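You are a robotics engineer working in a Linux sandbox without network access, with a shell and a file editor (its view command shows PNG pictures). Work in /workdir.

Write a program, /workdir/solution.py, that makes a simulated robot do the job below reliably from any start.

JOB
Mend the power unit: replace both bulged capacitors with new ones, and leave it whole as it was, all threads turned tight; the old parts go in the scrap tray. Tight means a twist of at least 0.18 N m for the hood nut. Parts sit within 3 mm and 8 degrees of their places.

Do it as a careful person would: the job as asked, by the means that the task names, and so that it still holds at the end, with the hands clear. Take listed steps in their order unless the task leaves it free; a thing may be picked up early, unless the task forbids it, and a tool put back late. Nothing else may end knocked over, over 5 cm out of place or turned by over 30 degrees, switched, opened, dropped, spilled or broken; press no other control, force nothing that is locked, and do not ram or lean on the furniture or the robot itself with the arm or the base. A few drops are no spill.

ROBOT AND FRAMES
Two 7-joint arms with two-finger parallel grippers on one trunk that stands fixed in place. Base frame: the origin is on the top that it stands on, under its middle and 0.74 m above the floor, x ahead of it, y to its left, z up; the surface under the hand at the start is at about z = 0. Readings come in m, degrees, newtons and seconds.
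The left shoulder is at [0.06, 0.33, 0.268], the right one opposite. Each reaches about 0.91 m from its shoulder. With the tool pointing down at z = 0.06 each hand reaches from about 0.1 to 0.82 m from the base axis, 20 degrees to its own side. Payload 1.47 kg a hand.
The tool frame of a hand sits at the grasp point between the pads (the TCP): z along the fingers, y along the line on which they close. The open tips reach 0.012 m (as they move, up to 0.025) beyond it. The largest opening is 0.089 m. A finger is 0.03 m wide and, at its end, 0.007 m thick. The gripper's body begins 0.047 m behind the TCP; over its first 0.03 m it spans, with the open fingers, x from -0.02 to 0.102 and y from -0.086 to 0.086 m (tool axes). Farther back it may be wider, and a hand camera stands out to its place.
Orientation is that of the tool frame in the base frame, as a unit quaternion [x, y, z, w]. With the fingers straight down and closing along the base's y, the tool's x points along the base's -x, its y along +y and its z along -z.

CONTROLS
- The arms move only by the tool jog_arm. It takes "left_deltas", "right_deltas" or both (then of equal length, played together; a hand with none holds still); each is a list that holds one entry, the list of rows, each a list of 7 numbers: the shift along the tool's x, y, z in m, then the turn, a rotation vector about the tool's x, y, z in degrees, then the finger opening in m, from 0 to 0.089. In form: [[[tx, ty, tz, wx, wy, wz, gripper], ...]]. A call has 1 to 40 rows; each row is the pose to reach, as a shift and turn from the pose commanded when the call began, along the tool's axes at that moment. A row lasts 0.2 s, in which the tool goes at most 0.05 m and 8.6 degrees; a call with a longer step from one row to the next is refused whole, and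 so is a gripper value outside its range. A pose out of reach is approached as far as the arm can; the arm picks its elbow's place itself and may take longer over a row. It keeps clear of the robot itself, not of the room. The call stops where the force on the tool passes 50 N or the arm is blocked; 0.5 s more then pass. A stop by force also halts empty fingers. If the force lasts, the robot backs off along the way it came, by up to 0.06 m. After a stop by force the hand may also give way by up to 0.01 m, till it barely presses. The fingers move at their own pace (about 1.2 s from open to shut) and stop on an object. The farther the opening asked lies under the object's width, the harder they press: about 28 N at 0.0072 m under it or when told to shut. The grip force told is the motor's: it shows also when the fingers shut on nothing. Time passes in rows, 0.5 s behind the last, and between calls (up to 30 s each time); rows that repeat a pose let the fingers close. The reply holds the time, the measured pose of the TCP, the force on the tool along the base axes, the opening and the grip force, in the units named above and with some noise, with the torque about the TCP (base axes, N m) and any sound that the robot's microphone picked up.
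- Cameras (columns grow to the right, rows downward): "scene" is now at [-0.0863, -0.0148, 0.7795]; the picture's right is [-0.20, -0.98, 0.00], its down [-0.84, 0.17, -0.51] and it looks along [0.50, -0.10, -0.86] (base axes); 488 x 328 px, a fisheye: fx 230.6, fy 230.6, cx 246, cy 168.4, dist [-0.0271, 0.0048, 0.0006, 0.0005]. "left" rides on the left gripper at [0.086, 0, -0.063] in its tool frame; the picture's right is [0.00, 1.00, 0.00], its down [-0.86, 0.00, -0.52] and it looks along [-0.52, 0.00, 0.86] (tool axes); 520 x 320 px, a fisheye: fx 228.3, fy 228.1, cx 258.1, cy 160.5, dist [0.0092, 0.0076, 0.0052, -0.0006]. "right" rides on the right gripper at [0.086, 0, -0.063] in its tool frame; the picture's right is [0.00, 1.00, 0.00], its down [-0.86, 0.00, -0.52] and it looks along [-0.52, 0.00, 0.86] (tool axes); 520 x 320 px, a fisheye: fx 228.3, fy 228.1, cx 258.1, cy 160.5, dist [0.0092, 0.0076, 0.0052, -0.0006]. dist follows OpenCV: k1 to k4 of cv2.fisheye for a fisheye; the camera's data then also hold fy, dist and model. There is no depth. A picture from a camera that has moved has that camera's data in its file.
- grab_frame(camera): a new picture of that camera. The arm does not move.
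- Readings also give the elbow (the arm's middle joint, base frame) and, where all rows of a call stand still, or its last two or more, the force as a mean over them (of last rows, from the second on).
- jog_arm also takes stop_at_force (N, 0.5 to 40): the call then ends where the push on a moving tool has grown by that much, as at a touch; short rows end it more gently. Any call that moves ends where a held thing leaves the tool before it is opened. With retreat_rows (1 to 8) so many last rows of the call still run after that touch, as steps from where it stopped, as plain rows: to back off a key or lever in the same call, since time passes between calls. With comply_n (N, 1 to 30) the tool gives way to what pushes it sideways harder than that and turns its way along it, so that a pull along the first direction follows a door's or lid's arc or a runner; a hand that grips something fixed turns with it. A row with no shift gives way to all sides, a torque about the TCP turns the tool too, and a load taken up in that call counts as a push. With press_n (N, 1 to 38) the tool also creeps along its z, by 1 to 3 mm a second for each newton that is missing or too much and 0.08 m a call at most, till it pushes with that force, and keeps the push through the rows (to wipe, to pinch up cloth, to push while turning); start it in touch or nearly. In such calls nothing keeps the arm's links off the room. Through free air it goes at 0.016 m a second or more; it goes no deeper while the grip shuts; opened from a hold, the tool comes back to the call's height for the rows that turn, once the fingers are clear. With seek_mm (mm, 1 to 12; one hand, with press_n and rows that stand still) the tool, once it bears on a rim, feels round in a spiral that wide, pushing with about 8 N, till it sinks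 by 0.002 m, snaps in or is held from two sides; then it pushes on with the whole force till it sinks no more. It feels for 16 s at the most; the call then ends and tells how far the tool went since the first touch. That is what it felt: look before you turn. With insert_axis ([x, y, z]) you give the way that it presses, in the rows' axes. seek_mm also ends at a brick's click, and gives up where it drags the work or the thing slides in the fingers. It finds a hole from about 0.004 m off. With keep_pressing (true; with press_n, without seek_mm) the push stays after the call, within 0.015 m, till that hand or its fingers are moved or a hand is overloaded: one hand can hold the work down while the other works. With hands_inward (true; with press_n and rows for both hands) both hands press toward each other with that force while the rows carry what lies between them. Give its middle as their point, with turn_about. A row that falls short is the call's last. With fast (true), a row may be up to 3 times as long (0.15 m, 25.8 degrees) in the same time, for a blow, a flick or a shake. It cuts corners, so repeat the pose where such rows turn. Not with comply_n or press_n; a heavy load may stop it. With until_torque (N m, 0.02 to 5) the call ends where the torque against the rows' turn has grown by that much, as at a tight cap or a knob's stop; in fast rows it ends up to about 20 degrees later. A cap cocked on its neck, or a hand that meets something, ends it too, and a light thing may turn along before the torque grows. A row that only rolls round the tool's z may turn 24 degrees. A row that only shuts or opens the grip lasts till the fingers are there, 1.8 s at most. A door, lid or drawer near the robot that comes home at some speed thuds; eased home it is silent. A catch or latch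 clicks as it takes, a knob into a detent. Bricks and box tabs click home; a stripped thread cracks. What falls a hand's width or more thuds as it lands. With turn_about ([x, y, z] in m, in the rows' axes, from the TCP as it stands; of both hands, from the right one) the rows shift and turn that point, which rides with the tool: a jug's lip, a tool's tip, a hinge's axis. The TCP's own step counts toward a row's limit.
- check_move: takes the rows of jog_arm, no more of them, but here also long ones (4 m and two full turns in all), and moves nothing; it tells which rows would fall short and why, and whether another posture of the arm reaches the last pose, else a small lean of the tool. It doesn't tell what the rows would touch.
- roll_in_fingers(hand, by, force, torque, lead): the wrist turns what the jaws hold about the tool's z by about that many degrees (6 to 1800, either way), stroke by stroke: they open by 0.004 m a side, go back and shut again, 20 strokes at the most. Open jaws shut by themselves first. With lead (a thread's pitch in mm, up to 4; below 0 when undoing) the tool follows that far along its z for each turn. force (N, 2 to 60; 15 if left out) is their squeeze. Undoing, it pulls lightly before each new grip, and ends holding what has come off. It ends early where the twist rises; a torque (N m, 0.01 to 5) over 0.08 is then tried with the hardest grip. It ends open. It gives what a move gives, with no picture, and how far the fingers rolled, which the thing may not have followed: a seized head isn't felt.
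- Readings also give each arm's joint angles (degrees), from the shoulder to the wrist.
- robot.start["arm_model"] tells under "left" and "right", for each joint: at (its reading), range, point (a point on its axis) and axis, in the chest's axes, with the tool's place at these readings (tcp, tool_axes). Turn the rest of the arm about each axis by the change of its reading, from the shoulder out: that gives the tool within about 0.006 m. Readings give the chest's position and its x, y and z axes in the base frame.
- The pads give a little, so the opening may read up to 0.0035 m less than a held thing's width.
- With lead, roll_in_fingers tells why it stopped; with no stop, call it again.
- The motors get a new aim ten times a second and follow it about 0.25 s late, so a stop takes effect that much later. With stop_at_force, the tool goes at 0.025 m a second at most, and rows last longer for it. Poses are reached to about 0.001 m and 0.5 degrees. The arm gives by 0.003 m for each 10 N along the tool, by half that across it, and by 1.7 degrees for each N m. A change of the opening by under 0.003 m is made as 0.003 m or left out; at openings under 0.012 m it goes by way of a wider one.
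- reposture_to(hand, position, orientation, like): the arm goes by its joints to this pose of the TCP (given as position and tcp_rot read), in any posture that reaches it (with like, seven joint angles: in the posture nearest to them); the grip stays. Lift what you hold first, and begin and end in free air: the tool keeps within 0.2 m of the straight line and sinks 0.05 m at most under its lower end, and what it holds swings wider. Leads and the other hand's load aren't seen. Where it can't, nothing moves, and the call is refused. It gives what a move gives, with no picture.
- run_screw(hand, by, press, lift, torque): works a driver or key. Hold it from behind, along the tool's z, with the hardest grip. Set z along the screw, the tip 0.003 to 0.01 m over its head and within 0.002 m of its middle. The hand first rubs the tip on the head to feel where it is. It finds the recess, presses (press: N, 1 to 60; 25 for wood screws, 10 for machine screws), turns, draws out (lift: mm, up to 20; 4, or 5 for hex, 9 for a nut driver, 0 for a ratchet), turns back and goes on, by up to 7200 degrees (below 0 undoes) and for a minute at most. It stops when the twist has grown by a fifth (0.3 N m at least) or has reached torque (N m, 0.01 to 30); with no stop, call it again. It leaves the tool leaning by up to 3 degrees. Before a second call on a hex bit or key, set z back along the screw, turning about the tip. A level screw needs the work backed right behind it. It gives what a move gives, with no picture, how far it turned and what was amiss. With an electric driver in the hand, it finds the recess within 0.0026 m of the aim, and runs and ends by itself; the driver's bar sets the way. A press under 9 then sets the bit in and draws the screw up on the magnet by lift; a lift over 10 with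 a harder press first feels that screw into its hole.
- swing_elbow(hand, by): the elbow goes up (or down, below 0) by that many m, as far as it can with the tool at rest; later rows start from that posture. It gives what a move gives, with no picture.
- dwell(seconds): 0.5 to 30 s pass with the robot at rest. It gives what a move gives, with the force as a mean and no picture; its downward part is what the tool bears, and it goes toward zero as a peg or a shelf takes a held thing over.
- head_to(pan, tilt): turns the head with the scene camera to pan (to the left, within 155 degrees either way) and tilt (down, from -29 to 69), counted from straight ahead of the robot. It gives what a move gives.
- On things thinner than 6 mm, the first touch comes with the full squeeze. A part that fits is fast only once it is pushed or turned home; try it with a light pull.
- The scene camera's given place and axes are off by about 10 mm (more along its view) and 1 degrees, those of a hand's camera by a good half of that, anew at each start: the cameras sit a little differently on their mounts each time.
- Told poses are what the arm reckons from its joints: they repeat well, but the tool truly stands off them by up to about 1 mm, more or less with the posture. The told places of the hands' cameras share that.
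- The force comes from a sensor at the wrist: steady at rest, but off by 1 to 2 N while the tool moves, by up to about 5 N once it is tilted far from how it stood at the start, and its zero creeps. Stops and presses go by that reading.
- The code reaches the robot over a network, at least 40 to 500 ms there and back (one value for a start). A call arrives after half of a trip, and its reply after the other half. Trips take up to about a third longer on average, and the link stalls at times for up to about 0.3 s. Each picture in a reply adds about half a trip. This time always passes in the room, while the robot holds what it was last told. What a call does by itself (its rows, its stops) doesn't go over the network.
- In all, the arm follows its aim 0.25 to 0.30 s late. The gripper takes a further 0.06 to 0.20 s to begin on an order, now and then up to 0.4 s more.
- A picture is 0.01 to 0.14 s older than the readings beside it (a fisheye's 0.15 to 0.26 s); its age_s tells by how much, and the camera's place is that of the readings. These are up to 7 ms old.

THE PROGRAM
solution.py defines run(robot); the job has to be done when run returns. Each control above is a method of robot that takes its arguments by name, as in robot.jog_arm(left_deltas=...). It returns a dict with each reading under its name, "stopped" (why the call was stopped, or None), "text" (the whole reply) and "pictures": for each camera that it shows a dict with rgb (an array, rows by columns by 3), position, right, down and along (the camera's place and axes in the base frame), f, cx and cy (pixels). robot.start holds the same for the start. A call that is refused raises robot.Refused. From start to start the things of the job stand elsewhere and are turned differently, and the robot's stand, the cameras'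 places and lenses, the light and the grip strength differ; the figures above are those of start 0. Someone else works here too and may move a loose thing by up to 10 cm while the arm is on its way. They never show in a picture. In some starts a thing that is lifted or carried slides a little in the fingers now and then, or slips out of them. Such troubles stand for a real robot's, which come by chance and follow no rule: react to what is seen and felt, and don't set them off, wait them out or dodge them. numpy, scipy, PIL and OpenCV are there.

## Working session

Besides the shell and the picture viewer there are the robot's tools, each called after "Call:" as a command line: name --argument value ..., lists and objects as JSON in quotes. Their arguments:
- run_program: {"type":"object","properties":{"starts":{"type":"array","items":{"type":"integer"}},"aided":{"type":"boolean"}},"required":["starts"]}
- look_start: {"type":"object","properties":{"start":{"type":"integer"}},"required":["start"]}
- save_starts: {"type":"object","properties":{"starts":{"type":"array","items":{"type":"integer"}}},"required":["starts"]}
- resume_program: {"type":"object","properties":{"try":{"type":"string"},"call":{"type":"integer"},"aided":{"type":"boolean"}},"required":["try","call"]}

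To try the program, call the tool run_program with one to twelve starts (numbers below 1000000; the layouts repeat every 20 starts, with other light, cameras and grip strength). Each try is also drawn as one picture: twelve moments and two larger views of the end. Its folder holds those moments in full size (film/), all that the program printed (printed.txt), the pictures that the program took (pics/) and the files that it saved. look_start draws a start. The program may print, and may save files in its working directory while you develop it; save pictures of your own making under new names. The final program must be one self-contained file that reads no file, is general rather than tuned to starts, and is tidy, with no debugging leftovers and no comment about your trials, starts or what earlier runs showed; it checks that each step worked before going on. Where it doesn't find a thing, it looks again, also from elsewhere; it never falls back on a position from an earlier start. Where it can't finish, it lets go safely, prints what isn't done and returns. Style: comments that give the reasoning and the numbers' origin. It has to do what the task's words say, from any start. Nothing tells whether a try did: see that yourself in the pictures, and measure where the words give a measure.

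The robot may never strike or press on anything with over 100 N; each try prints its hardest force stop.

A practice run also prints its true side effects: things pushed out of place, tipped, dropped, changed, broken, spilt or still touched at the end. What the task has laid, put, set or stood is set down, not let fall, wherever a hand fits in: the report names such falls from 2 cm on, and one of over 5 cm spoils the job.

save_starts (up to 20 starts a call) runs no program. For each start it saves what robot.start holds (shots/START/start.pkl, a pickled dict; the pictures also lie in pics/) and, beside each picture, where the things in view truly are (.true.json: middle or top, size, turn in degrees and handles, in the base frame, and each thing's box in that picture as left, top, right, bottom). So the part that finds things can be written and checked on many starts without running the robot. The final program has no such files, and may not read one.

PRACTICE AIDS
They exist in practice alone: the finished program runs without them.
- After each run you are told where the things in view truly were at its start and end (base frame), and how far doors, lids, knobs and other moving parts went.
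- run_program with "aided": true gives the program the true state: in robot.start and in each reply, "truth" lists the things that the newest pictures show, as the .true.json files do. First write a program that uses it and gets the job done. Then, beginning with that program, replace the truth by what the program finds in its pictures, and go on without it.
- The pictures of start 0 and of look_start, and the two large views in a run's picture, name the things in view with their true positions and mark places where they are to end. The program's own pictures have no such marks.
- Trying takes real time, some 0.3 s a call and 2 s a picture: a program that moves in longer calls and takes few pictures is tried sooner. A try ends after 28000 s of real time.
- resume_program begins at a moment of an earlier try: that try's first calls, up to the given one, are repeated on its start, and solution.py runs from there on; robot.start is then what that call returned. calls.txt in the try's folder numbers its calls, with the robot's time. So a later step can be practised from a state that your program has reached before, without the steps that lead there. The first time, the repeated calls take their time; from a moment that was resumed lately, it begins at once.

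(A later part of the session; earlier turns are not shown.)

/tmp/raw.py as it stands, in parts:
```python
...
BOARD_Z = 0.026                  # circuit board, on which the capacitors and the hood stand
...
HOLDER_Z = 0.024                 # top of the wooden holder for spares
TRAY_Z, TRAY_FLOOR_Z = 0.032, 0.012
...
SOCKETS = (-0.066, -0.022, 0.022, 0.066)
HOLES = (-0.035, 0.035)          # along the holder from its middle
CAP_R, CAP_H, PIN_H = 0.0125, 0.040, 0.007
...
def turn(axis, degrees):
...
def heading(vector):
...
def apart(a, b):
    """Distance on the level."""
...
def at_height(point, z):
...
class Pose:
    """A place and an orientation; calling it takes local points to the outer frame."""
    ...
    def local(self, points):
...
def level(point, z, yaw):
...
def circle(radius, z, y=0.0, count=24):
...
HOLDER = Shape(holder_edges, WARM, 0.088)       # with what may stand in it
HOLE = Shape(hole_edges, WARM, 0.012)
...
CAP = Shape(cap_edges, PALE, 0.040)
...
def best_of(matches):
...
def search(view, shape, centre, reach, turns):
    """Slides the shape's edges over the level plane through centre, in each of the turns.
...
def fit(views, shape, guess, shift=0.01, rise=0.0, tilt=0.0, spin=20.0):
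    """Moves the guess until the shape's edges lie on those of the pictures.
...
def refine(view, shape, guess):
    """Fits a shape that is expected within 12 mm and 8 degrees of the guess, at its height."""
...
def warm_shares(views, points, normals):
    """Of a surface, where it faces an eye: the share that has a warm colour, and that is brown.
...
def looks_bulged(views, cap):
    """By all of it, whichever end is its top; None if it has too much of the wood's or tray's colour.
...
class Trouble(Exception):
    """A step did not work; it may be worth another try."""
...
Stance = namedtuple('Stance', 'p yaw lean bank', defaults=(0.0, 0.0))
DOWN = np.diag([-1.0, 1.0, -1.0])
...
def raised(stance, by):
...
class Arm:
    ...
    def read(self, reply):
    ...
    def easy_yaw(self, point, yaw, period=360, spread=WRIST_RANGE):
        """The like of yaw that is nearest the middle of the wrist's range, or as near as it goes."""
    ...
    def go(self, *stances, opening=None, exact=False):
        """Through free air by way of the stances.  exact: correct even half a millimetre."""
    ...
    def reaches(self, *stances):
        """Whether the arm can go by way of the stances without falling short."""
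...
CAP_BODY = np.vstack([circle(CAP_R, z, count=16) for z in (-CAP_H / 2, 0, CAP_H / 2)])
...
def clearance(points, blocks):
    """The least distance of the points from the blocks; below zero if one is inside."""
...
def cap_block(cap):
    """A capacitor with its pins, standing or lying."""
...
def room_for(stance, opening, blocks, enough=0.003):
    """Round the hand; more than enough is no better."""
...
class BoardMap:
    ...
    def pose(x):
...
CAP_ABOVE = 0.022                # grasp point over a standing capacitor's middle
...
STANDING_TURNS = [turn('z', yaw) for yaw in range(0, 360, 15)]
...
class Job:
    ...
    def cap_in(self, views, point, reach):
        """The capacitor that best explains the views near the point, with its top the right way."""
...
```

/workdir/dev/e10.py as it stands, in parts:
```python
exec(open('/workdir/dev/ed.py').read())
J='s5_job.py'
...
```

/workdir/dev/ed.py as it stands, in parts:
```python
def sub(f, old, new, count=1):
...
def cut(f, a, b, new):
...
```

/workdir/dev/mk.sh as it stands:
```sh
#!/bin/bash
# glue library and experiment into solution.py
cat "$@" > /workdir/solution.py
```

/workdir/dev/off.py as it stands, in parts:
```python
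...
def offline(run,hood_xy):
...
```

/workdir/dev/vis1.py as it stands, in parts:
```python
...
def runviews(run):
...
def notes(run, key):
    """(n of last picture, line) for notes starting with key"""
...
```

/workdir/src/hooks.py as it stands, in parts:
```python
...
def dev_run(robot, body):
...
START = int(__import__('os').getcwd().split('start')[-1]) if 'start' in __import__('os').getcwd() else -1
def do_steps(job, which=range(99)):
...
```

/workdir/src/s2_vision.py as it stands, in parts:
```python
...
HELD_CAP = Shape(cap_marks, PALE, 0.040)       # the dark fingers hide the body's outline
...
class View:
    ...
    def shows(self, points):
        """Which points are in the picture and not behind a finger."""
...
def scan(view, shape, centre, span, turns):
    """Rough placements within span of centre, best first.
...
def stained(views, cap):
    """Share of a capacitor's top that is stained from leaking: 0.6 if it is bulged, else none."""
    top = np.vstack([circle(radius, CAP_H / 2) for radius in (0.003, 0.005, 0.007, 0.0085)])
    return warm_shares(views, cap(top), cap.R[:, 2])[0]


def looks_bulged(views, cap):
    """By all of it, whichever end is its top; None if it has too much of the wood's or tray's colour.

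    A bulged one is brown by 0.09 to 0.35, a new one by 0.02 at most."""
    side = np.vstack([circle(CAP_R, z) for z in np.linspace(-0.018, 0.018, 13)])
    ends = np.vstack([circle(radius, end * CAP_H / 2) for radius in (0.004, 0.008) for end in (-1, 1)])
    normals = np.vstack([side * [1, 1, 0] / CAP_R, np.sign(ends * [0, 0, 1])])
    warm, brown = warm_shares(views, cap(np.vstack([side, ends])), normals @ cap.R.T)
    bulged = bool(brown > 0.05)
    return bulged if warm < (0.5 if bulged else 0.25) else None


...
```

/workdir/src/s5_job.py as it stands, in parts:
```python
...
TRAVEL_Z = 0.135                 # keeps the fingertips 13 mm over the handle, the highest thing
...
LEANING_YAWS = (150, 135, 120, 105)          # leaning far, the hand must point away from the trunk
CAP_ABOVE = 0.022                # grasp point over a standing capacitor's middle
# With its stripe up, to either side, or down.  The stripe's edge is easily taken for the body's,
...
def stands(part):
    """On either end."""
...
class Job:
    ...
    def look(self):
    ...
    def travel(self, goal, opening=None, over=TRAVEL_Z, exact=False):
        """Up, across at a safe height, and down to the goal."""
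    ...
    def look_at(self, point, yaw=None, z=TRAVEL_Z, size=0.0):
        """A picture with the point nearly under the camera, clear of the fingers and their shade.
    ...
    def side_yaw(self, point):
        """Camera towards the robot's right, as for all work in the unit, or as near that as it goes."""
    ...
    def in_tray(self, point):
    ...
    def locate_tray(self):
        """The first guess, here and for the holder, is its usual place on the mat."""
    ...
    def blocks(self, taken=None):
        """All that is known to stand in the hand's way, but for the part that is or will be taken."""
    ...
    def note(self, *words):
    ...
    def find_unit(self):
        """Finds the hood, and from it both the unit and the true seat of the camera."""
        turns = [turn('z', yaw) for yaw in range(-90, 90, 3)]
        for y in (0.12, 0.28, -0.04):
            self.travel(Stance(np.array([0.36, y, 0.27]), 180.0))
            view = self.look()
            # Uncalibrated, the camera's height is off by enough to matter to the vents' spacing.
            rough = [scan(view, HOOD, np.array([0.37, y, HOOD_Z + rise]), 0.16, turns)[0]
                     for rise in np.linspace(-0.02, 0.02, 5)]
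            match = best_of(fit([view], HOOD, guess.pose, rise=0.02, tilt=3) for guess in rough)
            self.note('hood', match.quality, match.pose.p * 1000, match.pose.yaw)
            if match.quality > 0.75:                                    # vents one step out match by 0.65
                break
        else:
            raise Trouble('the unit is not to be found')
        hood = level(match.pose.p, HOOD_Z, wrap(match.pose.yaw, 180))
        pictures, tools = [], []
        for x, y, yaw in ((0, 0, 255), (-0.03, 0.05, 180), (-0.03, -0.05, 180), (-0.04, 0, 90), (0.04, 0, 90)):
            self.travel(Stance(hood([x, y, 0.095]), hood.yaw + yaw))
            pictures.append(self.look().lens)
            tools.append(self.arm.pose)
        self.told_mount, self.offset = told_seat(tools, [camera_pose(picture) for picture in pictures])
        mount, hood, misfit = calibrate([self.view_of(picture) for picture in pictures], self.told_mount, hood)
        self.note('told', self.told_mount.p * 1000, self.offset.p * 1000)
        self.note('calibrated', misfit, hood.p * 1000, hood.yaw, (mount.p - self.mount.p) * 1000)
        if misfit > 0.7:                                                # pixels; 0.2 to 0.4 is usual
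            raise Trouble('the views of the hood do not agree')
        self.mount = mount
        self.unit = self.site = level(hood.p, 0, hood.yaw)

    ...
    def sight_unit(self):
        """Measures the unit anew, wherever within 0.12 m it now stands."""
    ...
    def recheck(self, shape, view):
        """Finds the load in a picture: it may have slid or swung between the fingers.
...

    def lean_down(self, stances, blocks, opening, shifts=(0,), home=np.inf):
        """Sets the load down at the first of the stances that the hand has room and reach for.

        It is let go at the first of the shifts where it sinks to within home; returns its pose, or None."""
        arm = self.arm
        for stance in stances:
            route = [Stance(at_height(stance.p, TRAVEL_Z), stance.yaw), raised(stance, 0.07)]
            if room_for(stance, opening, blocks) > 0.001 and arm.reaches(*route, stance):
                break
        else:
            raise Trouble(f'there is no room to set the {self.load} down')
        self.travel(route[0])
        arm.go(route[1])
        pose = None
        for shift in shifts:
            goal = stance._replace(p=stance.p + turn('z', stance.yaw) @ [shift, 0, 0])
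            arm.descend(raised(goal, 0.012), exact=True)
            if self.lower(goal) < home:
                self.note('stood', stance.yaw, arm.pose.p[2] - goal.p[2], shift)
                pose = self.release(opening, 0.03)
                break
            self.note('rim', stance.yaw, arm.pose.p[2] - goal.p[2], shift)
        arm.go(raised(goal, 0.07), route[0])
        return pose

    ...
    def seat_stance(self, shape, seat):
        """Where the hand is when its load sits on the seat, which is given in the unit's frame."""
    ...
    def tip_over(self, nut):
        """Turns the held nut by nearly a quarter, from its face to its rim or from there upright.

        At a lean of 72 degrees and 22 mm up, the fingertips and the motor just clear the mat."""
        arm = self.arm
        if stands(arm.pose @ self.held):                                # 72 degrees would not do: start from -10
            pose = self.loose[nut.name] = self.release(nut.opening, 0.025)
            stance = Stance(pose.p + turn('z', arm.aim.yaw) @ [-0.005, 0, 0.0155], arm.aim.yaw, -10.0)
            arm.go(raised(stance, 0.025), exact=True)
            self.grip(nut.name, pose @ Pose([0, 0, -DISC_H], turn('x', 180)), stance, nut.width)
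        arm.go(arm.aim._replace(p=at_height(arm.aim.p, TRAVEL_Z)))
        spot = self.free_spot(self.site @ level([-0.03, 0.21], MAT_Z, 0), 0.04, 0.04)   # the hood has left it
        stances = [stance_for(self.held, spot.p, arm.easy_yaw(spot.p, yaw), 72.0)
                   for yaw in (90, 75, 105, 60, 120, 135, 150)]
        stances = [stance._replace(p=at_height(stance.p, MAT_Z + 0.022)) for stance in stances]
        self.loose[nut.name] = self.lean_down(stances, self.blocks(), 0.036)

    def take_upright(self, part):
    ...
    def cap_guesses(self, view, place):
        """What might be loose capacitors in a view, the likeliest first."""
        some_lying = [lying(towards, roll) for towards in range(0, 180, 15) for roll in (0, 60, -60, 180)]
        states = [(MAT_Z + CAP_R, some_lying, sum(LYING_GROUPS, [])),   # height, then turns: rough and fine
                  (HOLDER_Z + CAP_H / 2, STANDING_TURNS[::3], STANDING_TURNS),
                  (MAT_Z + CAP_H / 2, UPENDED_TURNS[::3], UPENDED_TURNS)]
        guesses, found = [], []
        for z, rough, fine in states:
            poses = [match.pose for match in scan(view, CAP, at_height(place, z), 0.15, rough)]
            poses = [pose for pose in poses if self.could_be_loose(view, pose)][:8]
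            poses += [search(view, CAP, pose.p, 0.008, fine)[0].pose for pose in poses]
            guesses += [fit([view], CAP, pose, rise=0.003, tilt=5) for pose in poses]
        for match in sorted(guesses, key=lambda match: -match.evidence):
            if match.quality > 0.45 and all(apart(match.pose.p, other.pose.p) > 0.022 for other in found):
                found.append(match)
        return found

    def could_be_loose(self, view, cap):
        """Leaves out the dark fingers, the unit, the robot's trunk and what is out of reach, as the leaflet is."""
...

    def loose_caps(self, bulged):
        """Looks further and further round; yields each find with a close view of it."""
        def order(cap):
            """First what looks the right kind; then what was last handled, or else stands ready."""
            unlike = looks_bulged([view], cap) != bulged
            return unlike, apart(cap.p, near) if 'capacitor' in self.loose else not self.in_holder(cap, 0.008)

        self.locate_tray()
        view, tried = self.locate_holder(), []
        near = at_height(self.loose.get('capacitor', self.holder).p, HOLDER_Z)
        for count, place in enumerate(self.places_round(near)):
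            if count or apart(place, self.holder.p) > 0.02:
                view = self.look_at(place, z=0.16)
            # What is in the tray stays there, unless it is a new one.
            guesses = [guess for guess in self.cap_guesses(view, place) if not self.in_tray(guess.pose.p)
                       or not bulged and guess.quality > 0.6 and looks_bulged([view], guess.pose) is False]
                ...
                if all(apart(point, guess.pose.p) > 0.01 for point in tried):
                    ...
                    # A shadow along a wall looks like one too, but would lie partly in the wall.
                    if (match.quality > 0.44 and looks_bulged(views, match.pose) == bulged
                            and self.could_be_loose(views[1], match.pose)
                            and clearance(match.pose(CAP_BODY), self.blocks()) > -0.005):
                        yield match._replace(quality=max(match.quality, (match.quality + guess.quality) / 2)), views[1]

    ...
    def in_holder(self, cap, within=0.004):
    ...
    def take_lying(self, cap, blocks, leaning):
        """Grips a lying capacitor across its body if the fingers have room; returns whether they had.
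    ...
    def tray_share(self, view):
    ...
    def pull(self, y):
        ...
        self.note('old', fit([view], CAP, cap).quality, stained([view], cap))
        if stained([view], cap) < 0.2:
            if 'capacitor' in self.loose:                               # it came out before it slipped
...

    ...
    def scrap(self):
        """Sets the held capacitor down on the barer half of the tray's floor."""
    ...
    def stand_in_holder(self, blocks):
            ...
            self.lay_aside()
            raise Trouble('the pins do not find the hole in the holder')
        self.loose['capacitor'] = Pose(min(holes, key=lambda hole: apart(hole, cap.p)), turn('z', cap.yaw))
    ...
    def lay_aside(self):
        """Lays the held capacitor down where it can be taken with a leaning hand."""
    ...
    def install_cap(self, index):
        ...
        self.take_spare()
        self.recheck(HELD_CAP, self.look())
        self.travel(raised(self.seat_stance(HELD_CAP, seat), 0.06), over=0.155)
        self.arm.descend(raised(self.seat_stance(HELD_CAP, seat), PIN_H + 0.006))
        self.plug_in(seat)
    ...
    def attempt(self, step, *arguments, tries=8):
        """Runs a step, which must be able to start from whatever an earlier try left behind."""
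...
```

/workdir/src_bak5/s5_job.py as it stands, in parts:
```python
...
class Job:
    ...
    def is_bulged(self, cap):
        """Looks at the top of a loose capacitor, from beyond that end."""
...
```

```bash
cd /workdir; cp -r src src_bak12; grep -n "def easy_yaw" -B8 -A14 src/s3_arm.py; grep -n "def scan" -A22 src/s2_vision.py; grep -n "^CAP\b\|^CAP =\|^HOLE\|^HELD_CAP" -A7 src/s2_vision.py | head -60; sed -n 60,100p dev/vis1.py; cat dev/ed.py; ls runs | cut -c1-3 | uniq -c | tr '\n' ' '; nproc
```

```text
78-        self.width, self.joints = float(reading('gripper_width')), reading('joint angles')
79-        self.heard += ''.join(line for line in reply['text'].splitlines() if line.startswith('heard'))
80-
81-    def middle_yaw(self, point):
82-        """The yaw at which the left wrist would be in the middle of its range above point."""
83-        swing = wrap(heading(point - self.shoulder) - heading(self.aim.p - self.shoulder))
84-        return self.aim.yaw - self.joints[6] + swing
85-
86:    def easy_yaw(self, point, yaw, period=360, spread=WRIST_RANGE):
87-        """The like of yaw that is nearest the middle of the wrist's range, or as near as it goes."""
88-        middle = self.middle_yaw(point)
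89-        return middle + np.clip(wrap(yaw - middle, period), -spread, spread)
90-
91-    def deltas(self, rows):
92-        """jog_arm's argument for (stance, opening) rows."""
93-        start, table = tool_pose(self.aim), []
94-        for stance, opening in rows:
95-            step = start.inverse() @ tool_pose(stance)
96-            spin = Rotation.from_matrix(step.R).as_rotvec(degrees=True)
97-            if not tilted(stance, self.aim):                            # a plain roll may pass 180
98-                spin = [0, 0, self.aim.yaw - stance.yaw]
99-            table.append([float(value) for value in (*step.p, *spin, opening)])
100-        return {f'{self.side}_deltas': [table]}
371:def scan(view, shape, centre, span, turns):
372-    """Rough placements within span of centre, best first.
373-
374-    A part with some height looks different from place to place, so the area goes by tiles."""
375-    count = int(np.ceil(span / (1.2 * shape.size)))
376-    offsets = (np.arange(count) * 2 + 1 - count) * span / count
377-    tiles = [centre + [x, y, 0] for x in offsets for y in offsets]
378-    return sorted((match for tile in tiles if view.shows(tile + rectangle(*[span / count / 2] * 2, 0)).any()
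379-                   for match in search(view, shape, tile, span / count, turns)), key=lambda match: -match.evidence)
380-
381-
382-def pins_show(views, cap, end):
383-    """How clearly thin bright lines stand out beyond one end (-1 or 1) of a lying capacitor.
384-
385-    Blue is used because the pins are bright in it and the wood and the tray are not."""
386-    clearest = 0.0
387-    for view in views:
388-        if end * cap.local(view.eye.p)[2] < -0.045:                     # the body hides that end
389-            continue
390-        side = np.cross(cap.R[:, 2], view.eye.p - cap.p)
391-        side /= np.linalg.norm(side)
392-        beyond = end * (CAP_H / 2 + np.linspace(0.002, 0.006, 5))
393-        points = cap.p + beyond[:, None, None] * cap.R[:, 2] + np.linspace(-0.009, 0.009, 37)[:, None] * side
145:HOLE = Shape(hole_edges, WARM, 0.012)
146-TRAY = Shape(tray_edges, WARM, 0.100)
147:CAP = Shape(cap_edges, PALE, 0.040)
148:HELD_CAP = Shape(cap_marks, PALE, 0.040)       # the dark fingers hide the body's outline
149-
150-
151-def lying(towards, roll=0):
152-    """A capacitor on its side, its top pointing to the given heading; stripe up at roll 0."""
153-    return turn('z', towards + 180) @ turn('y', -90) @ turn('z', roll)
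154-
155-
        if m and on: out.append(int(m.group(1)))
    return out
def full(view,shape,pose,sc=2):
    im=cv2.resize(255*(view.rgb/255)**0.7,None,fx=sc,fy=sc,interpolation=cv2.INTER_CUBIC); im=np.clip(im,0,255).astype(np.uint8)
    if shape:
        pc=pose(shape.edges(pose.local(view.eye.p))).mean(1)
        for m,s in zip((view.pixels(pc)+0.5)*sc-0.5,view.shows(pc)): cv2.circle(im,tuple(int(v*16) for v in m),16,(0,255,0) if s else (255,0,255),-1,cv2.LINE_AA,4)
    return im
FLIP=np.diag([-1.0,1.0,-1.0])
def sub(f, old, new, count=1):
    p='/workdir/src/'+f; s=open(p).read()
    assert s.count(old)>=1, ('missing', old[:60])
    assert count!=1 or s.count(old)==1, ('ambiguous', old[:60])
    open(p,'w').write(s.replace(old,new))
def cut(f, a, b, new):
    p='/workdir/src/'+f; s=open(p).read()
    assert s.count(a)==1, ('start', s.count(a), a[:60])
    i=s.index(a); j=s.index(b,i+1) if b else len(s)
    open(p,'w').write(s[:i]+new+s[j:])
      1 002       1 003       1 004       1 005       1 006       1 007       1 008       4 009      12 010       3 011       3 012       3 013       1 014       1 015       4 016       1 017      12 018      12 019      12 020       3 021      12 022      12 023      12 024       1 025      12 026       4 027      12 028       8 029       6 030      12 031      12 032      12 033      12 034       1 035      12 036      12 037 2
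```

```bash
cd /workdir; python3 dev/list.py runs/037_start220 335 560
```

```text
96 96
172 137 341.7 [ 406 -149  135] -90 1
174 139 344.3 [400  79 156] -90 1
176 141 346.9 [ 405 -149  136] -90 1
178 143 348.8 [319 -93 135] -90 1
180 145 358.1 [ 264 -159  126] 0 1
183 147 361.8 [ 319 -105  126] -90 1
186 150 373.7 [ 320 -162  108] -90 1
191 155 379.5 [ 319 -161   67] -90 1
197 160 388.8 [400  76  82] -91 1
206 169 401.4 [399  79 155] -90 1
210 172 405.0 [ 406 -149  135] -90 1
212 174 407.1 [320 -92 135] -90 1
214 176 416.2 [ 345 -196  126] 0 1
216 178 419.9 [ 394 -147  125] -90 1
218 180 425.1 [ 239 -145  126] 0 1
221 182 428.9 [289 -95 125] -90 1
229 189 448.5 [ 405 -150  136] -90 1
231 191 450.5 [320 -92 135] -90 1
233 193 452.3 [ 265 -100  160] -90 1
235 195 460.4 [ 231 -144  126] 0 1
237 197 464.2 [279 -96 125] -90 1
248 207 487.9 [ 406 -149  136] -90 1
250 209 489.9 [320 -93 136] -90 1
252 211 491.6 [ 263 -106  161] -90 1
255 213 499.6 [ 219 -149  126] 0 1
257 215 503.3 [ 269 -100  126] -90 1
261 219 513.6 [ 267 -158   89] -86 9
268 226 522.9 [320 -93 135] -90 1
293 249 558.0 [264  44 221] -90 1
```

```bash
cd /workdir; grep -n "LEAFLET_X\|WRIST_RANGE *=" src/s[1-5]*.py; grep -n "def leaflet_blocks" -A10 src/s4_hand.py; grep -n "def gripper_points" -A26 src/s4_hand.py; grep -n "def room_for" -A12 src/s4_hand.py
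```

```text
src/s1_base.py:27:LEAFLET_X = 0.14                 # the leaflet's foot is this far behind the unit's middle
src/s3_arm.py:25:WRIST_RANGE = 150.0              # of the last joint's 175: nearer its end the elbow swings away
src/s4_hand.py:85:    return [Block(site @ Pose([LEAFLET_X + back + 0.1, 0, top]), 0.1, 0.2)
src/s5_job.py:94:                if self.site.local(end)[0] > LEAFLET_X - 0.07:
83:def leaflet_blocks(site):
84-    """It leans back by 34 degrees: three steps."""
85-    return [Block(site @ Pose([LEAFLET_X + back + 0.1, 0, top]), 0.1, 0.2)
86-            for back, top in ((0, 0.07), (0.045, 0.14), (0.09, 0.28))]
87-
88-
89-def stance_for(held, point, yaw, lean=None):
90-    """The stance at that yaw which has a held part's origin at point; without a lean, upright."""
91-    if lean is None:
92-        lean = np.degrees(np.arctan2(held.R[0, 2], -held.R[2, 2]))
93-        lean = lean if abs(lean) > 0.7 else 0.0
17:def gripper_points(opening):
18-    """Points on the fingers, between them and on the gripper's body, in the tool frame."""
19-    points = []
20-    for up in (0, 0.005, 0.010, 0.015, 0.025, 0.035, 0.045, 0.06):     # above the fingertips
21-        points += [[x, y, REACH_OF_TIPS - up] for x in (-0.015, -0.011, -0.007, 0, 0.007, 0.011, 0.015)
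22-                   for y in np.linspace(-1, 1, 15) * (opening / 2 + finger_thickness(up, x))]
23-    wide = 0.0415 + opening / 2                                         # 0.086 when fully open
24-    points += [[x, y, -0.047] for x in np.linspace(-0.02, 0.102, 14) for y in np.linspace(-wide, wide, 14)]
25-    # Further back: the camera on one side, the motor's round housing on the other.
26-    points += [[x, y, z] for x in (0.11, -0.04) for y in np.linspace(-0.04, 0.04, 9) for z in (-0.077, -0.11, -0.15)]
27-    return np.array(points)
28-
29-
30-def clearance(points, blocks):
31-    """The least distance of the points from the blocks; below zero if one is inside."""
32-    least = np.inf
33-    for block in blocks:
34-        local = block.top.local(points)
35-        out = np.abs(local[:, :2]) - [block.half_x, block.half_y]
36-        beside = np.hypot(*np.maximum(out, 0).T) + np.minimum(out.max(1), 0) - block.radius
37-        least = min(least, np.maximum(beside, local[:, 2]).min())
38-    return least
39-
40-
41-def over(point, blocks, margin):
42-    return bool(clearance(np.array([at_height(point, 0)]), blocks) < margin)
43-
151:def room_for(stance, opening, blocks, enough=0.003):
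152-    """Round the hand; more than enough is no better."""
153-    return min(clearance(tool_pose(stance)(gripper_points(opening)), blocks), enough)
154-
155-
156-def roomiest(grasps, blocks):
157-    """The first of the grasps with the most room: (room, stance, opening)."""
158-    best = -np.inf, None, None
159-    for stance, opening in grasps:
160-        room = room_for(stance, opening, blocks)
161-        if room > best[0]:
162-            best = room, stance, opening
163-        if room == 0.003:
```

```bash
cd /workdir; cat > /tmp/t.py <<'E'
exec(open('/workdir/dev/vis1.py').read())
import os
top = np.vstack([circle(radius, CAP_H / 2) for radius in (0.003, 0.005, 0.007, 0.0085)])
A=[];B=[]
for run in sorted(os.listdir('/workdir/runs')):
    if run[:3] not in ('028','031','032','033','036') or not os.path.exists(f'/workdir/runs/{run}/views.pkl'): continue
    V=runviews(run); n=0; cap=None; lastroom=None
    for l in open(f'/workdir/runs/{run}/log.txt'):
        m=re.match(r'\s*\[(\d+)\] t=\S+ pic',l)
        if m: n=int(m.group(1))
        num=lambda s:[float(x) for x in re.findall(r'-?\d+\.?\d*(?:e-?\d+)?',s)]
        if l.startswith('* cap '):
            x=num(l); ax=np.array(x[4:7]); ax/=np.linalg.norm(ax); u=np.cross(ax,[0.1,0.2,1]); u/=np.linalg.norm(u)
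            cap=Pose(np.array(x[1:4])/1000,np.column_stack([u,np.cross(ax,u),ax])); kind=l.split()[-1]
        if l.startswith('* room'): lastroom=l.split()[2]
        if l.startswith('* pregrasp') and lastroom=='True' and n in V:
            A.append((run,n,kind,*warm_shares([V[n]],cap(top),cap.R[:,2])))
        if l.startswith('* held') and n in V and V[n].w>0.018 and V[n].w<0.025:
            v=V[n]; c=v.tool@Pose([0,0,CAP_ABOVE],DOWN)
            B.append((run,n,*warm_shares([v],c(top),c.R[:,2])))
print(len(A),len(B))
for a in sorted(A,key=lambda a:-a[3])[:12]: print(a)
print('brown',sorted(round(a[4],2) for a in A)[-8:])
for a in sorted(B,key=lambda a:-a[2])[:6]: print(a)
exec(open('/workdir/dev/off.py').read())
j,V=offline('037_start221',(0.399,0.05))
for n in (214,219,228,253):
    v=V(n,0.021); c=v.tool@Pose([0,0,CAP_ABOVE],DOWN); print(n,warm_shares([v],c(top),c.R[:,2]))
j.tray=level(np.array([0.397,-0.24,TRAY_Z]),TRAY_Z,-5); j.holder=level(np.array([0.32,-0.177,HOLDER_Z]),HOLDER_Z,0)
m=j.cap_in([V(181),V(183)],np.array([0.398,-0.213,0.02]),0.02); print(m.quality,m.pose.p,m.pose.R[:,2])
for n in (177,179,181,183,188): print(n,warm_shares([V(n)],m.pose(top),m.pose.R[:,2]))
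E
python3 /tmp/t.py
```

```text
97 181
('033_start126', 316, 'False', np.float64(0.28125), np.float64(0.03125))
('036_start204', 171, 'False', np.float64(0.11458333333333333), np.float64(0.0))
('028_start160', 190, 'False', np.float64(0.0), np.float64(0.0))
('028_start164', 266, 'False', np.float64(0.0), np.float64(0.0))
('028_start164', 315, 'False', np.float64(0.0), np.float64(0.0))
('028_start166', 273, 'False', np.float64(0.0), np.float64(0.0))
('028_start166', 326, 'False', np.float64(0.0), np.float64(0.0))
('028_start167', 173, 'False', np.float64(0.0), np.float64(0.0))
('028_start167', 228, 'False', np.float64(0.0), np.float64(0.0))
('028_start168', 210, 'False', np.float64(0.0), np.float64(0.0))
('028_start168', 234, 'False', np.float64(0.0), np.float64(0.0))
('028_start168', 305, 'False', np.float64(0.0), np.float64(0.0))
brown [np.float64(0.0), np.float64(0.0), np.float64(0.0), np.float64(0.0), np.float64(0.0), np.float64(0.0), np.float64(0.0), np.float64(0.03)]
('036_start114', 216, np.float64(0.020833333333333332), np.float64(0.010416666666666666))
('031_start104', 267, np.float64(0.010416666666666666), np.float64(0.010416666666666666))
('028_start160', 213, np.float64(0.0), np.float64(0.0))
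('028_start160', 218, np.float64(0.0), np.float64(0.0))
('028_start160', 245, np.float64(0.0), np.float64(0.0))
('028_start160', 250, np.float64(0.0), np.float64(0.0))
calib 0.24509994430119322 [0.4  0.05 0.08]
214 [0.69 0.51]
219 [0.62 0.6 ]
228 [0.59 0.59]
253 [0.62 0.62]
0.7385023013780638 [ 0.4  -0.21  0.02] [-1.    0.04 -0.  ]
177 [0. 0.]
179 [0. 0.]
181 [0. 0.]
183 [0. 0.]
188 [0.71 0.57]
```

```bash
cd /workdir; cat > /tmp/t.py <<'E'
exec(open('/workdir/dev/vis1.py').read())
import os
top = np.vstack([circle(radius, CAP_H / 2) for radius in (0.003, 0.005, 0.007, 0.0085)])
A=[];H=[]
for run in sorted(os.listdir('/workdir/runs')):
    if run[:3] not in ('024','026','028','031','032','033','036') or not os.path.exists(f'/workdir/runs/{run}/views.pkl'): continue
    V=runviews(run)
    for n,l in notes(run,'* old'):
        if n not in V: continue
        v=V[n]; y=min(SOCKETS,key=lambda y:abs(y-v.unit.local(v.tool.p)[1])); c=v.unit@level([0,y],BOARD_Z+CAP_H/2,-90)
        A.append((run,n,*warm_shares([v],c(top),c.R[:,2]).round(2)))
print(len(A))
for a in sorted(A,key=lambda a:a[3])[:8]: print(a)
E
python3 /tmp/t.py
cat > /tmp/t2.py <<'E'
exec(open('/workdir/dev/vis1.py').read())
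import os
out=[]
for run in sorted(os.listdir('/workdir/runs')):
    if run[:3] not in ('028','031','032','033','036') or not os.path.exists(f'/workdir/runs/{run}/views.pkl'): continue
    V=runviews(run)
    for n,l in notes(run,'* locate holder')[:3]:
        if n not in V or V[n].w<0.03: continue
        v=V[n]; x=[float(x) for x in re.findall(r'-?\d+\.?\d*(?:e-?\d+)?',l)]
        h=level(np.array(x[1:4])/1000,HOLDER_Z,x[4])
        caps=[np.array(t['centre']) for t in v.truth if 'capacitor' in t['name'] and 'centre' in t]
        for y in HOLES:
            c=h([0,y,CAP_H/2]); there=any(np.linalg.norm(c-p)<0.006 for p in caps)
            g=search(v,CAP,c,0.008,STANDING_TURNS)[0].pose; m=best_of([fit([v],CAP,g,rise=0.003,tilt=5),fit([v],CAP,Pose(c),rise=0.003,tilt=5)])
            out.append((there,round(float(fit([v],HOLE,h@Pose([0,y,0])).quality),2),round(float(m.quality),2),round(m.evidence),round(apart(m.pose.p,c)*1000),looks_bulged([v],m.pose),looks_bulged([v],Pose(c)),run,n))
T=[o for o in out if o[0]]; F=[o for o in out if not o[0]]
print(len(T),len(F))
for o in sorted(T,key=lambda o:o[2])[:14]: print(o)
print('hole q when there',sorted(o[1] for o in T)[-5:]); print([sum(o[k] is b for o in T) for k in (5,6) for b in (False,None,True)])
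for o in sorted(F,key=lambda o:-o[2])[:8]: print(o)
print('hole q when free',sorted(o[1] for o in F)[:10])
E
python3 /tmp/t2.py
```

```text
135
('026_start140', 370, np.float64(0.03), np.float64(0.0))
('033_start159', 107, np.float64(0.6), np.float64(0.54))
('033_start159', 125, np.float64(0.59), np.float64(0.54))
('026_start140', 106, np.float64(0.6), np.float64(0.55))
('028_start160', 106, np.float64(0.58), np.float64(0.55))
('028_start167', 125, np.float64(0.59), np.float64(0.55))
('031_start167', 123, np.float64(0.58), np.float64(0.55))
('036_start162', 129, np.float64(0.6), np.float64(0.55))
10 150
(True, -0.47, 0.87, 139, 1, False, False, '033_start159', 146)
(True, -0.31, 0.93, 114, 0, False, False, '031_start100', 143)
(True, -0.03, 0.93, 116, 1, False, False, '033_start140', 174)
(True, -0.01, 0.93, 117, 1, False, False, '033_start140', 219)
(True, -0.28, 0.95, 128, 1, False, False, '028_start169', 176)
(True, 0.02, 0.95, 126, 1, False, False, '028_start169', 244)
(True, 0.03, 0.95, 124, 1, False, False, '036_start114', 160)
(True, -0.28, 0.96, 128, 1, False, False, '031_start169', 166)
(True, -0.29, 0.97, 120, 0, False, False, '028_start160', 146)
(True, 0.03, 0.98, 138, 0, False, False, '033_start152', 143)
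hole q when there [-0.03, -0.01, 0.02, 0.03, 0.03]
[10, 0, 0, 10, 0, 0]
(False, 0.98, 0.4, 0, 9, None, None, '033_start111', 147)
(False, 0.98, 0.39, -2, 10, None, None, '033_start126', 201)
(False, 0.98, 0.38, -5, 10, None, None, '033_start126', 149)
(False, 0.98, 0.36, -9, 10, None, None, '036_start211', 183)
(False, 0.98, 0.35, -10, 10, None, None, '028_start179', 175)
(False, 0.98, 0.35, -10, 8, None, None, '033_start118', 164)
(False, 0.98, 0.35, -11, 9, None, None, '033_start137', 148)
(False, 0.98, 0.34, -13, 9, None, None, '028_start178', 185)
hole q when free [0.96, 0.96, 0.96, 0.97, 0.97, 0.97, 0.97, 0.97, 0.98, 0.98]
```

```bash
cd /workdir; cat > /tmp/e.py <<'E'
exec(open('/workdir/dev/ed.py').read())
sub('s2_vision.py','''is stained from leaking: 0.6 if it is bulged, else none."""''','''is brown from leaking: over 0.5 if it is bulged, else 0.03 at most."""''')
sub('s2_vision.py',"cap(top), cap.R[:, 2])[0]","cap(top), cap.R[:, 2])[1]")
sub('s2_vision.py',"A bulged one is brown by 0.09 to 0.35, a new one by 0.02 at most.","Where its stains show, a bulged one is brown by 0.09 to 0.35; a new one is by 0.02 at most.")
# holder guesses
sub('s5_job.py','''        guesses, found = [], []
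        for z, rough, fine in states:
            poses = [match.pose for match in scan(view, CAP, at_height(place, z), 0.15, rough)]
            poses = [pose for pose in poses if self.could_be_loose(view, pose)][:8]
            poses += [search(view, CAP, pose.p, 0.008, fine)[0].pose for pose in poses]
            guesses += [fit([view], CAP, pose, rise=0.003, tilt=5) for pose in poses]
        for match''','''        # Seen end on, one in the holder shows too few edges for the scan.
        holes = [self.holder([0, y, CAP_H / 2]) for y in HOLES]
        poses, found = [search(view, CAP, hole, 0.008, STANDING_TURNS)[0].pose for hole in holes if view.shows(hole)], []
        for z, rough, fine in states:
            hits = [match.pose for match in scan(view, CAP, at_height(place, z), 0.15, rough)]
            hits = [pose for pose in hits if self.could_be_loose(view, pose)][:8]
            poses += hits + [search(view, CAP, pose.p, 0.008, fine)[0].pose for pose in hits]
        guesses = [fit([view], CAP, pose, rise=0.003, tilt=5) for pose in poses]
        for match''')
sub('s5_job.py','''    def loose_caps(self, bulged):''','''    def is_bulged(self, views, cap):
        """Lying stripe up, an old one hides its stains from above; so its top is looked at as well."""
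        verdict = looks_bulged(views, cap)
        if verdict is not False or stands(cap):
            return verdict
        towards = heading(cap.R[:, 2])
        view = self.look_at(cap.p + turn('z', towards) @ [0.09, 0, 0], self.arm.easy_yaw(cap.p, towards + 180), 0.125)
        self.note('top', stained([view], cap))
        return stained([view], cap) > STAINED

    def loose_caps(self, bulged):''')
sub('s5_job.py','''            """First what looks the right kind; then what was last handled, or else stands ready."""
            unlike = looks_bulged([view], cap) != bulged
            return unlike, apart(cap.p, near) if 'capacitor' in self.loose else not self.in_holder(cap, 0.008)
''','''            """First what looks the right kind, outside the tray; then what was last handled, or else stands ready."""
            unlike = looks_bulged([view], cap) != bulged
            later = apart(cap.p, near) if 'capacitor' in self.loose else not self.in_holder(cap, 0.008)
            return unlike, self.in_tray(cap.p), later
''')
sub('s5_job.py','''                    if (match.quality > 0.44 and looks_bulged(views, match.pose) == bulged
                            and self.could_be_loose(views[1], match.pose)
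                            and clearance(match.pose(CAP_BODY), self.blocks()) > -0.005):
''','''                    if (match.quality > 0.44 and self.could_be_loose(views[1], match.pose)
                            and clearance(match.pose(CAP_BODY), self.blocks()) > -0.005
                            and self.is_bulged(views, match.pose) == bulged):
''')
sub('s5_job.py',"if stained([view], cap) < 0.2:","if stained([view], cap) < STAINED:")
sub('s5_job.py','''CAP_ABOVE = 0.022 ''','''STAINED = 0.2                    # share of a capacitor's top: between a new one's 0.03 and an old one's 0.5
CAP_ABOVE = 0.022 ''')
sub('s5_job.py','''        self.recheck(HELD_CAP, self.look())
        self.travel(raised(self.seat_stance(HELD_CAP, seat), 0.06), over=0.155)
''','''        view = self.look()
        if stained([view], view.tool @ self.held) > STAINED:
            self.scrap()
            del self.loose['capacitor']
            raise Trouble('that was an old capacitor')
        self.recheck(HELD_CAP, view)
        self.travel(raised(self.seat_stance(HELD_CAP, seat), 0.06), over=0.155)
''')
# no room: lay aside
cut('s5_job.py','    def lean_down(','        pose = None\n        for shift in shifts:','''    def lean_down(self, stances, blocks, opening, shifts=(0,), home=np.inf):
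        """Sets the load down at the first of the stances that the hand has room and reach for.

        It is let go at the first of the shifts where it sinks to within home; returns its pose, or None."""
        arm = self.arm
        for stance in stances:
            route = [Stance(at_height(stance.p, TRAVEL_Z), stance.yaw), raised(stance, 0.07)]
            if room_for(stance, opening, blocks) > 0.001 and arm.reaches(*route, stance):
                break
        else:
            return None
        self.travel(route[0])
        arm.go(route[1])
''')
sub('s5_job.py','''        self.loose[nut.name] = self.lean_down(stances, self.blocks(), 0.036)
''','''        pose = self.lean_down(stances, self.blocks(), 0.036)
        if not pose:
            raise Trouble(f'there is no room to tip the {nut.name} over')
        self.loose[nut.name] = pose
''')
sub('s5_job.py',"raise Trouble('the pins do not find the hole in the holder')","raise Trouble('the capacitor cannot be stood in the holder')")
E
python3 /tmp/e.py; awk 'length>120{print FILENAME": "FNR}' src/s[1-6]*.py | head -20; sed -n 251,275p src/s2_vision.py; cat src/d_x.py src/d_t.py src/d_drop.py; cat mk.sh
```

```text
src/s5_job.py: 365
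src/s5_job.py: 366
src/s5_job.py: 403
src/s5_job.py: 644
src/s5_job.py: 781
src/s5_job.py: 825
src/s5_job.py: 832
src/s5_job.py: 1195
def search(view, shape, centre, reach, turns):
    """Slides the shape's edges over the level plane through centre, in each of the turns.

    Returns the placements within reach of centre that beat their neighbours, best first."""
    height = view.eye.p[2] - centre[2]
    step = np.linalg.norm(view.eye.p - centre) / view.lens['f']         # about one pixel
    half, slide = int(shape.size / step), int(reach / step) + 1
    field = saturate(slopes(view.plan(centre, half + slide, step), shape.tone))
    field = cv2.GaussianBlur(field, (0, 0), 0.8)
    scores, lengths = [], []
    for R in turns:
        pose = Pose(centre, R)
        rays = pose(shape.edges(pose.local(view.eye.p))) - view.eye.p
        ends = (view.eye.p + rays * height / -rays[..., 2:] - centre)[..., :2] * [1, -1] / step
        normals = left_normals(ends)
        cells = np.clip(np.rint(ends.mean(1)).astype(int) + half, 0, 2 * half)
        kernel = np.zeros((2 * half + 1, 2 * half + 1, 2), np.float32)
        np.add.at(kernel, (cells[:, 1], cells[:, 0]), normals)
        lengths.append(np.linalg.norm(normals, axis=1).sum() + 1e-9)
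        # Turns show different amounts of edge: prefer the one that explains the most of them.
        scores.append(cv2.matchTemplate(field, kernel, cv2.TM_CCORR) - np.float32(0.25 * lengths[-1]))
    best, which = np.max(scores, 0), np.argmax(scores, 0)
    rows, columns = np.nonzero(best == cv2.dilate(best, np.ones((int(0.02 / step) | 1,) * 2)))
    peaks = sorted(zip(best[rows, columns], rows, columns), reverse=True)[:4]
    return [Match(Pose(centre + np.array([column - slide, slide - row, 0]) * step, turns[which[row, column]]),
CAP_T = 9000
def body(job):
    do_steps(job, [0])
    arm = job.arm
    job.travel(Stance(np.array([0.33, 0.1, 0.2]), 140.0))
    out = open('reach.txt', 'w')
    yaws = (60, 90, 120, 150, 180, 240, 270)
    for x in np.arange(0.45, 0.19, -0.05):
        row = []
        for y in np.arange(0.5, -0.31, -0.1):
            cell = ''
            for yaw in yaws:
                p = np.array([x, y, 0.03]); s = Stance(p, arm.easy_yaw(p, yaw), 72.0)
                try: ok = arm.reaches(Stance(at_height(p, TRAVEL_Z), s.yaw), raised(s, 0.07), s)
                except job.robot.Refused: ok = None
                cell += {True: '#', False: '.', None: '?'}[ok]
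            row.append(cell)
        out.write(f'{x:.2f} ' + ' '.join(row) + '\n'); out.flush()
def run(robot): dev_run(robot, body)
def probe(job, nut, way, n, step):
    arm = job.arm
    point = job.straddle(nut)
    st = Stance(point, arm.middle_yaw(point) - way * 100)
    arm.play([(arm.aim, 0.034)] + arm.line(arm.aim, st, 0.034) + [(st, 0)])
    T = [arm.torque[2]]
    for k in range(n):
        arm.play([(arm.aim._replace(yaw=arm.aim.yaw + way * step), 0)] * 3); T.append(arm.torque[2])
    job.note('PROBE', nut.name, way, np.array(T))
def clear(job):
    job.arm.fingers(0.04); job.arm.go(raised(job.arm.aim, 0.04))
def body(job):
    do_steps(job, [0, 1])
    arm = job.arm
    for nut in NUTS:
        probe(job, nut, 1, 16, 1.5)
        arm.play(arm.line(arm.aim, Stance(arm.aim.p + [0, 0, 0.0005], arm.aim.yaw + 170), 0)); clear(job)
        job.note('RAN', job.run_down(nut))
        D = []
        for k in range(5):
            arm.read(job.robot._r.dwell(seconds=0.5)); D.append(arm.torque[2])
        job.note('DWELL', np.array(D)); clear(job)
        if nut is NUTS[0]:
            probe(job, nut, 1, 16, 1.5)
        else:
            probe(job, nut, -1, 24, 1.5); clear(job); probe(job, nut, 1, 20, 1.5)
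        clear(job)
def run(robot): dev_run(robot, body)
def get(job):
    if not job.fish_out(): job.retrieve()
def body(job):
    do_steps(job, range(7))
    arm = job.arm
    rng = np.random.default_rng(START)
    k = START % 2
    if k: job.remove_cap(0)
    y = job.bulged[k]; job.pull(y)
    for trial in range(20):
        if job.robot.t > 800: break
        if trial == 0:
            arm.go(Stance(job.unit([0, y, rng.uniform(0.09, 0.15)]), arm.aim.yaw))
        else:
            p = job.unit([rng.uniform(-0.025, 0.035), np.clip(y + rng.normal(0, 0.035), -0.09, 0.09), 0.135])
            job.travel(Stance(p, arm.easy_yaw(p, rng.uniform(0, 360))), over=0.145)
        print('== DROP', trial, job.robot.t, job.unit.local(arm.pose.p) * 1000)
        arm.fingers(0.04); job.let_go()
        checkpoint(job, 100 + trial)
        job.attempt(get, job, tries=3)
    print('== SCRAP', job.robot.t)
    job.scrap(); job.note('gained', job.tray_gained())
def run(robot): dev_run(robot, body)
#!/bin/bash
# usage: mk.sh driver.py [run step]
cd /workdir/src
cat s1_base.py s2_vision.py s3_arm.py s4_hand.py s5_job.py hooks.py "$1" > ../solution.py
if [ -n "$2" ]; then
  L=$(grep "^{'step': $3," ../runs/$2/states.txt | tail -1); echo "STATE = $L" >> ../solution.py; echo "$L" | cut -c1-30
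fi
python3 -c "import ast;ast.parse(open('/workdir/solution.py').read())"
```

```bash
cd /workdir; sed -n '781p;825p' src/s5_job.py; cat > /tmp/e.py <<'E'
exec(open('/workdir/dev/ed.py').read())
sub('s5_job.py','''        poses, found = [search(view, CAP, hole, 0.008, STANDING_TURNS)[0].pose for hole in holes if view.shows(hole)], []
''','''        poses = [search(view, CAP, hole, 0.008, STANDING_TURNS)[0].pose for hole in holes if view.shows(hole)]
''')
sub('s5_job.py',"        guesses = [fit([view], CAP, pose, rise=0.003, tilt=5) for pose in poses]\n        for match","        guesses, found = [fit([view], CAP, pose, rise=0.003, tilt=5) for pose in poses], []\n        for match")
E
python3 /tmp/e.py
cat > /tmp/t.py <<'E'
exec(open('/workdir/dev/off.py').read())
j,V=offline('037_start221',(0.399,0.05))
j.tray=level(np.array([0.397,-0.24,TRAY_Z]),TRAY_Z,-5); j.holder=level(np.array([0.319,-0.175,HOLDER_Z]),HOLDER_Z,0)
v=V(179); m=refine(v,HOLDER,j.holder); j.holder=level(m.pose.p,HOLDER_Z,m.pose.yaw)
for n in (179,277,181,183,366,453):
  v=V(n)
  for g in j.cap_guesses(v,j.holder.p):
    print(n,round(g.quality,2),round(g.evidence),g.pose.p*1000,g.pose.R[:,2],looks_bulged([v],g.pose),j.in_holder(g.pose,0.008),j.in_tray(g.pose.p))
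E
python3 /tmp/t.py
cat > src/d_old.py <<'E'
def tray_caps(job):
    job.locate_tray()
    return [np.array(t['centre']) for t in job.robot.truth if t['name'] == 'bulged capacitor' and 'centre' in t]
def measure(job, p):
    views = [job.look_at(p, job.side_yaw(p) + more, 0.125) for more in (90, 0)]
    cap = job.cap_in(views, p, 0.02).pose
    towards = heading(cap.R[:, 2])
    view = job.look_at(cap.p + turn('z', towards) @ [0.09, 0, 0], job.arm.easy_yaw(cap.p, towards + 180), 0.125)
    job.note('MEASURE', looks_bulged(views, cap), stained([view], cap), cap.R[:, 2], cap.R[2, 0])
    return cap
def body(job):
    if START == 221: return do_steps(job)
    do_steps(job, range(9))
    caps = [measure(job, p) for p in tray_caps(job)]
    mode = START % 3
    print('== MODE', mode)
    if mode == 0:      # an old one is taken for a spare
        real = job.find_loose
        def once(bulged):
            job.find_loose = real; job.loose['capacitor'] = caps[-1]
            return caps[-1], job.blocks() + [cap_block(c) for c in caps[:-1]]
        job.find_loose = once
    elif mode == 1:    # an old one lies on the mat
        cap = max(caps, key=lambda c: abs(c.R[2, 0]))
        job.note('TOOK', job.take_lying(cap, job.blocks() + [cap_block(c) for c in caps if c is not cap], False))
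        job.lay_aside()
        job.scrapped = job.tray_share(job.locate_tray())
        job.attempt(job.remove_cap, 1)
    else:              # a new one lies in the tray
        job.attempt(job.take_spare); job.scrap(); del job.loose['capacitor']
    do_steps(job, range(9, 11))
    job.sight_unit()
def run(robot): dev_run(robot, body)
E
./mk.sh d_old.py
```

```text
        poses, found = [search(view, CAP, hole, 0.008, STANDING_TURNS)[0].pose for hole in holes if view.shows(hole)], []
            self.note('guesses', [(round(g.quality, 2), round(g.evidence), np.round(g.pose.p * 1000), looks_bulged([view], g.pose)) for g in guesses])
calib 0.24509994430119322 [0.4  0.05 0.08]
179 0.94 116 [ 320.42 -209.94   46.2 ] [ 0.01 -0.06  1.  ] False True False
179 0.81 101 [ 397.91 -212.81   15.71] [ 0.99 -0.02  0.14] False False True
179 0.67 62 [ 268.24 -132.68   19.55] [0.7  0.71 0.04] False False False
179 0.75 35 [ 372.   -196.33   20.66] [ 0.09  1.   -0.01] None False True
179 0.48 10 [ 290.52 -155.86   28.91] [-0.06 -0.08 -1.  ] False False False
277 0.86 97 [ 268.49 -133.31   19.91] [ 0.69  0.72 -0.  ] False False False
277 0.76 66 [ 321.59 -142.58   44.44] [-0.01 -0.02  1.  ] None True False
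277 0.55 41 [ 320.89 -211.66   45.74] [0.01 0.06 1.  ] False True False
277 0.49 17 [ 351.83 -191.08   19.81] [0.07 0.99 0.09] None False False
277 0.51 12 [412.23 -83.56  20.46] [ 1.   -0.01  0.02] False False False
277 0.52 11 [ 291.92 -146.49   28.16] [-0.05 -0.11 -0.99] False False False
277 0.47 6 [ 423.75 -192.05   27.94] [-0.07  0.07 -1.  ] None False True
181 0.83 113 [ 392.59 -213.94   11.57] [1.   0.   0.07] False False True
181 0.72 85 [ 379.87 -271.9    22.71] [ 1.   -0.05  0.07] True False True
181 0.74 69 [ 320.99 -211.47   44.77] [0.04 0.01 1.  ] False True False
181 0.59 29 [ 350.48 -207.66   19.49] [0.04 1.   0.04] None False False
181 0.58 26 [ 378.86 -187.51   21.44] [ 1.   -0.08  0.03] None False True
181 0.48 18 [ 333.08 -146.29   20.6 ] [-0.02  1.    0.  ] None False False
181 0.52 12 [ 435.04 -197.87   27.91] [ 0.02 -0.1  -1.  ] None False True
183 0.88 131 [ 394.49 -211.52   13.56] [ 0.99  0.02 -0.12] False False True
183 0.7 74 [ 321.59 -211.98   46.38] [ 0.03 -0.    1.  ] False True False
183 0.59 67 [ 382.16 -271.19   20.61] [ 1.   -0.08  0.02] True False True
183 0.64 65 [ 351.57 -192.55   21.85] [0.07 0.98 0.2 ] None False False
183 0.53 12 [ 293.25 -165.16   28.29] [-0.01 -0.08 -1.  ] False False False
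366 0.57 34 [328.35 -94.69  23.75] [0.01 1.   0.05] False False False
366 0.69 27 [ 323.9  -142.86   19.79] [-0.29  0.95  0.07] None False False
453 0.46 5 [ 201.43 -229.17   28.48] [-0.13 -0.   -0.99] False False False
```

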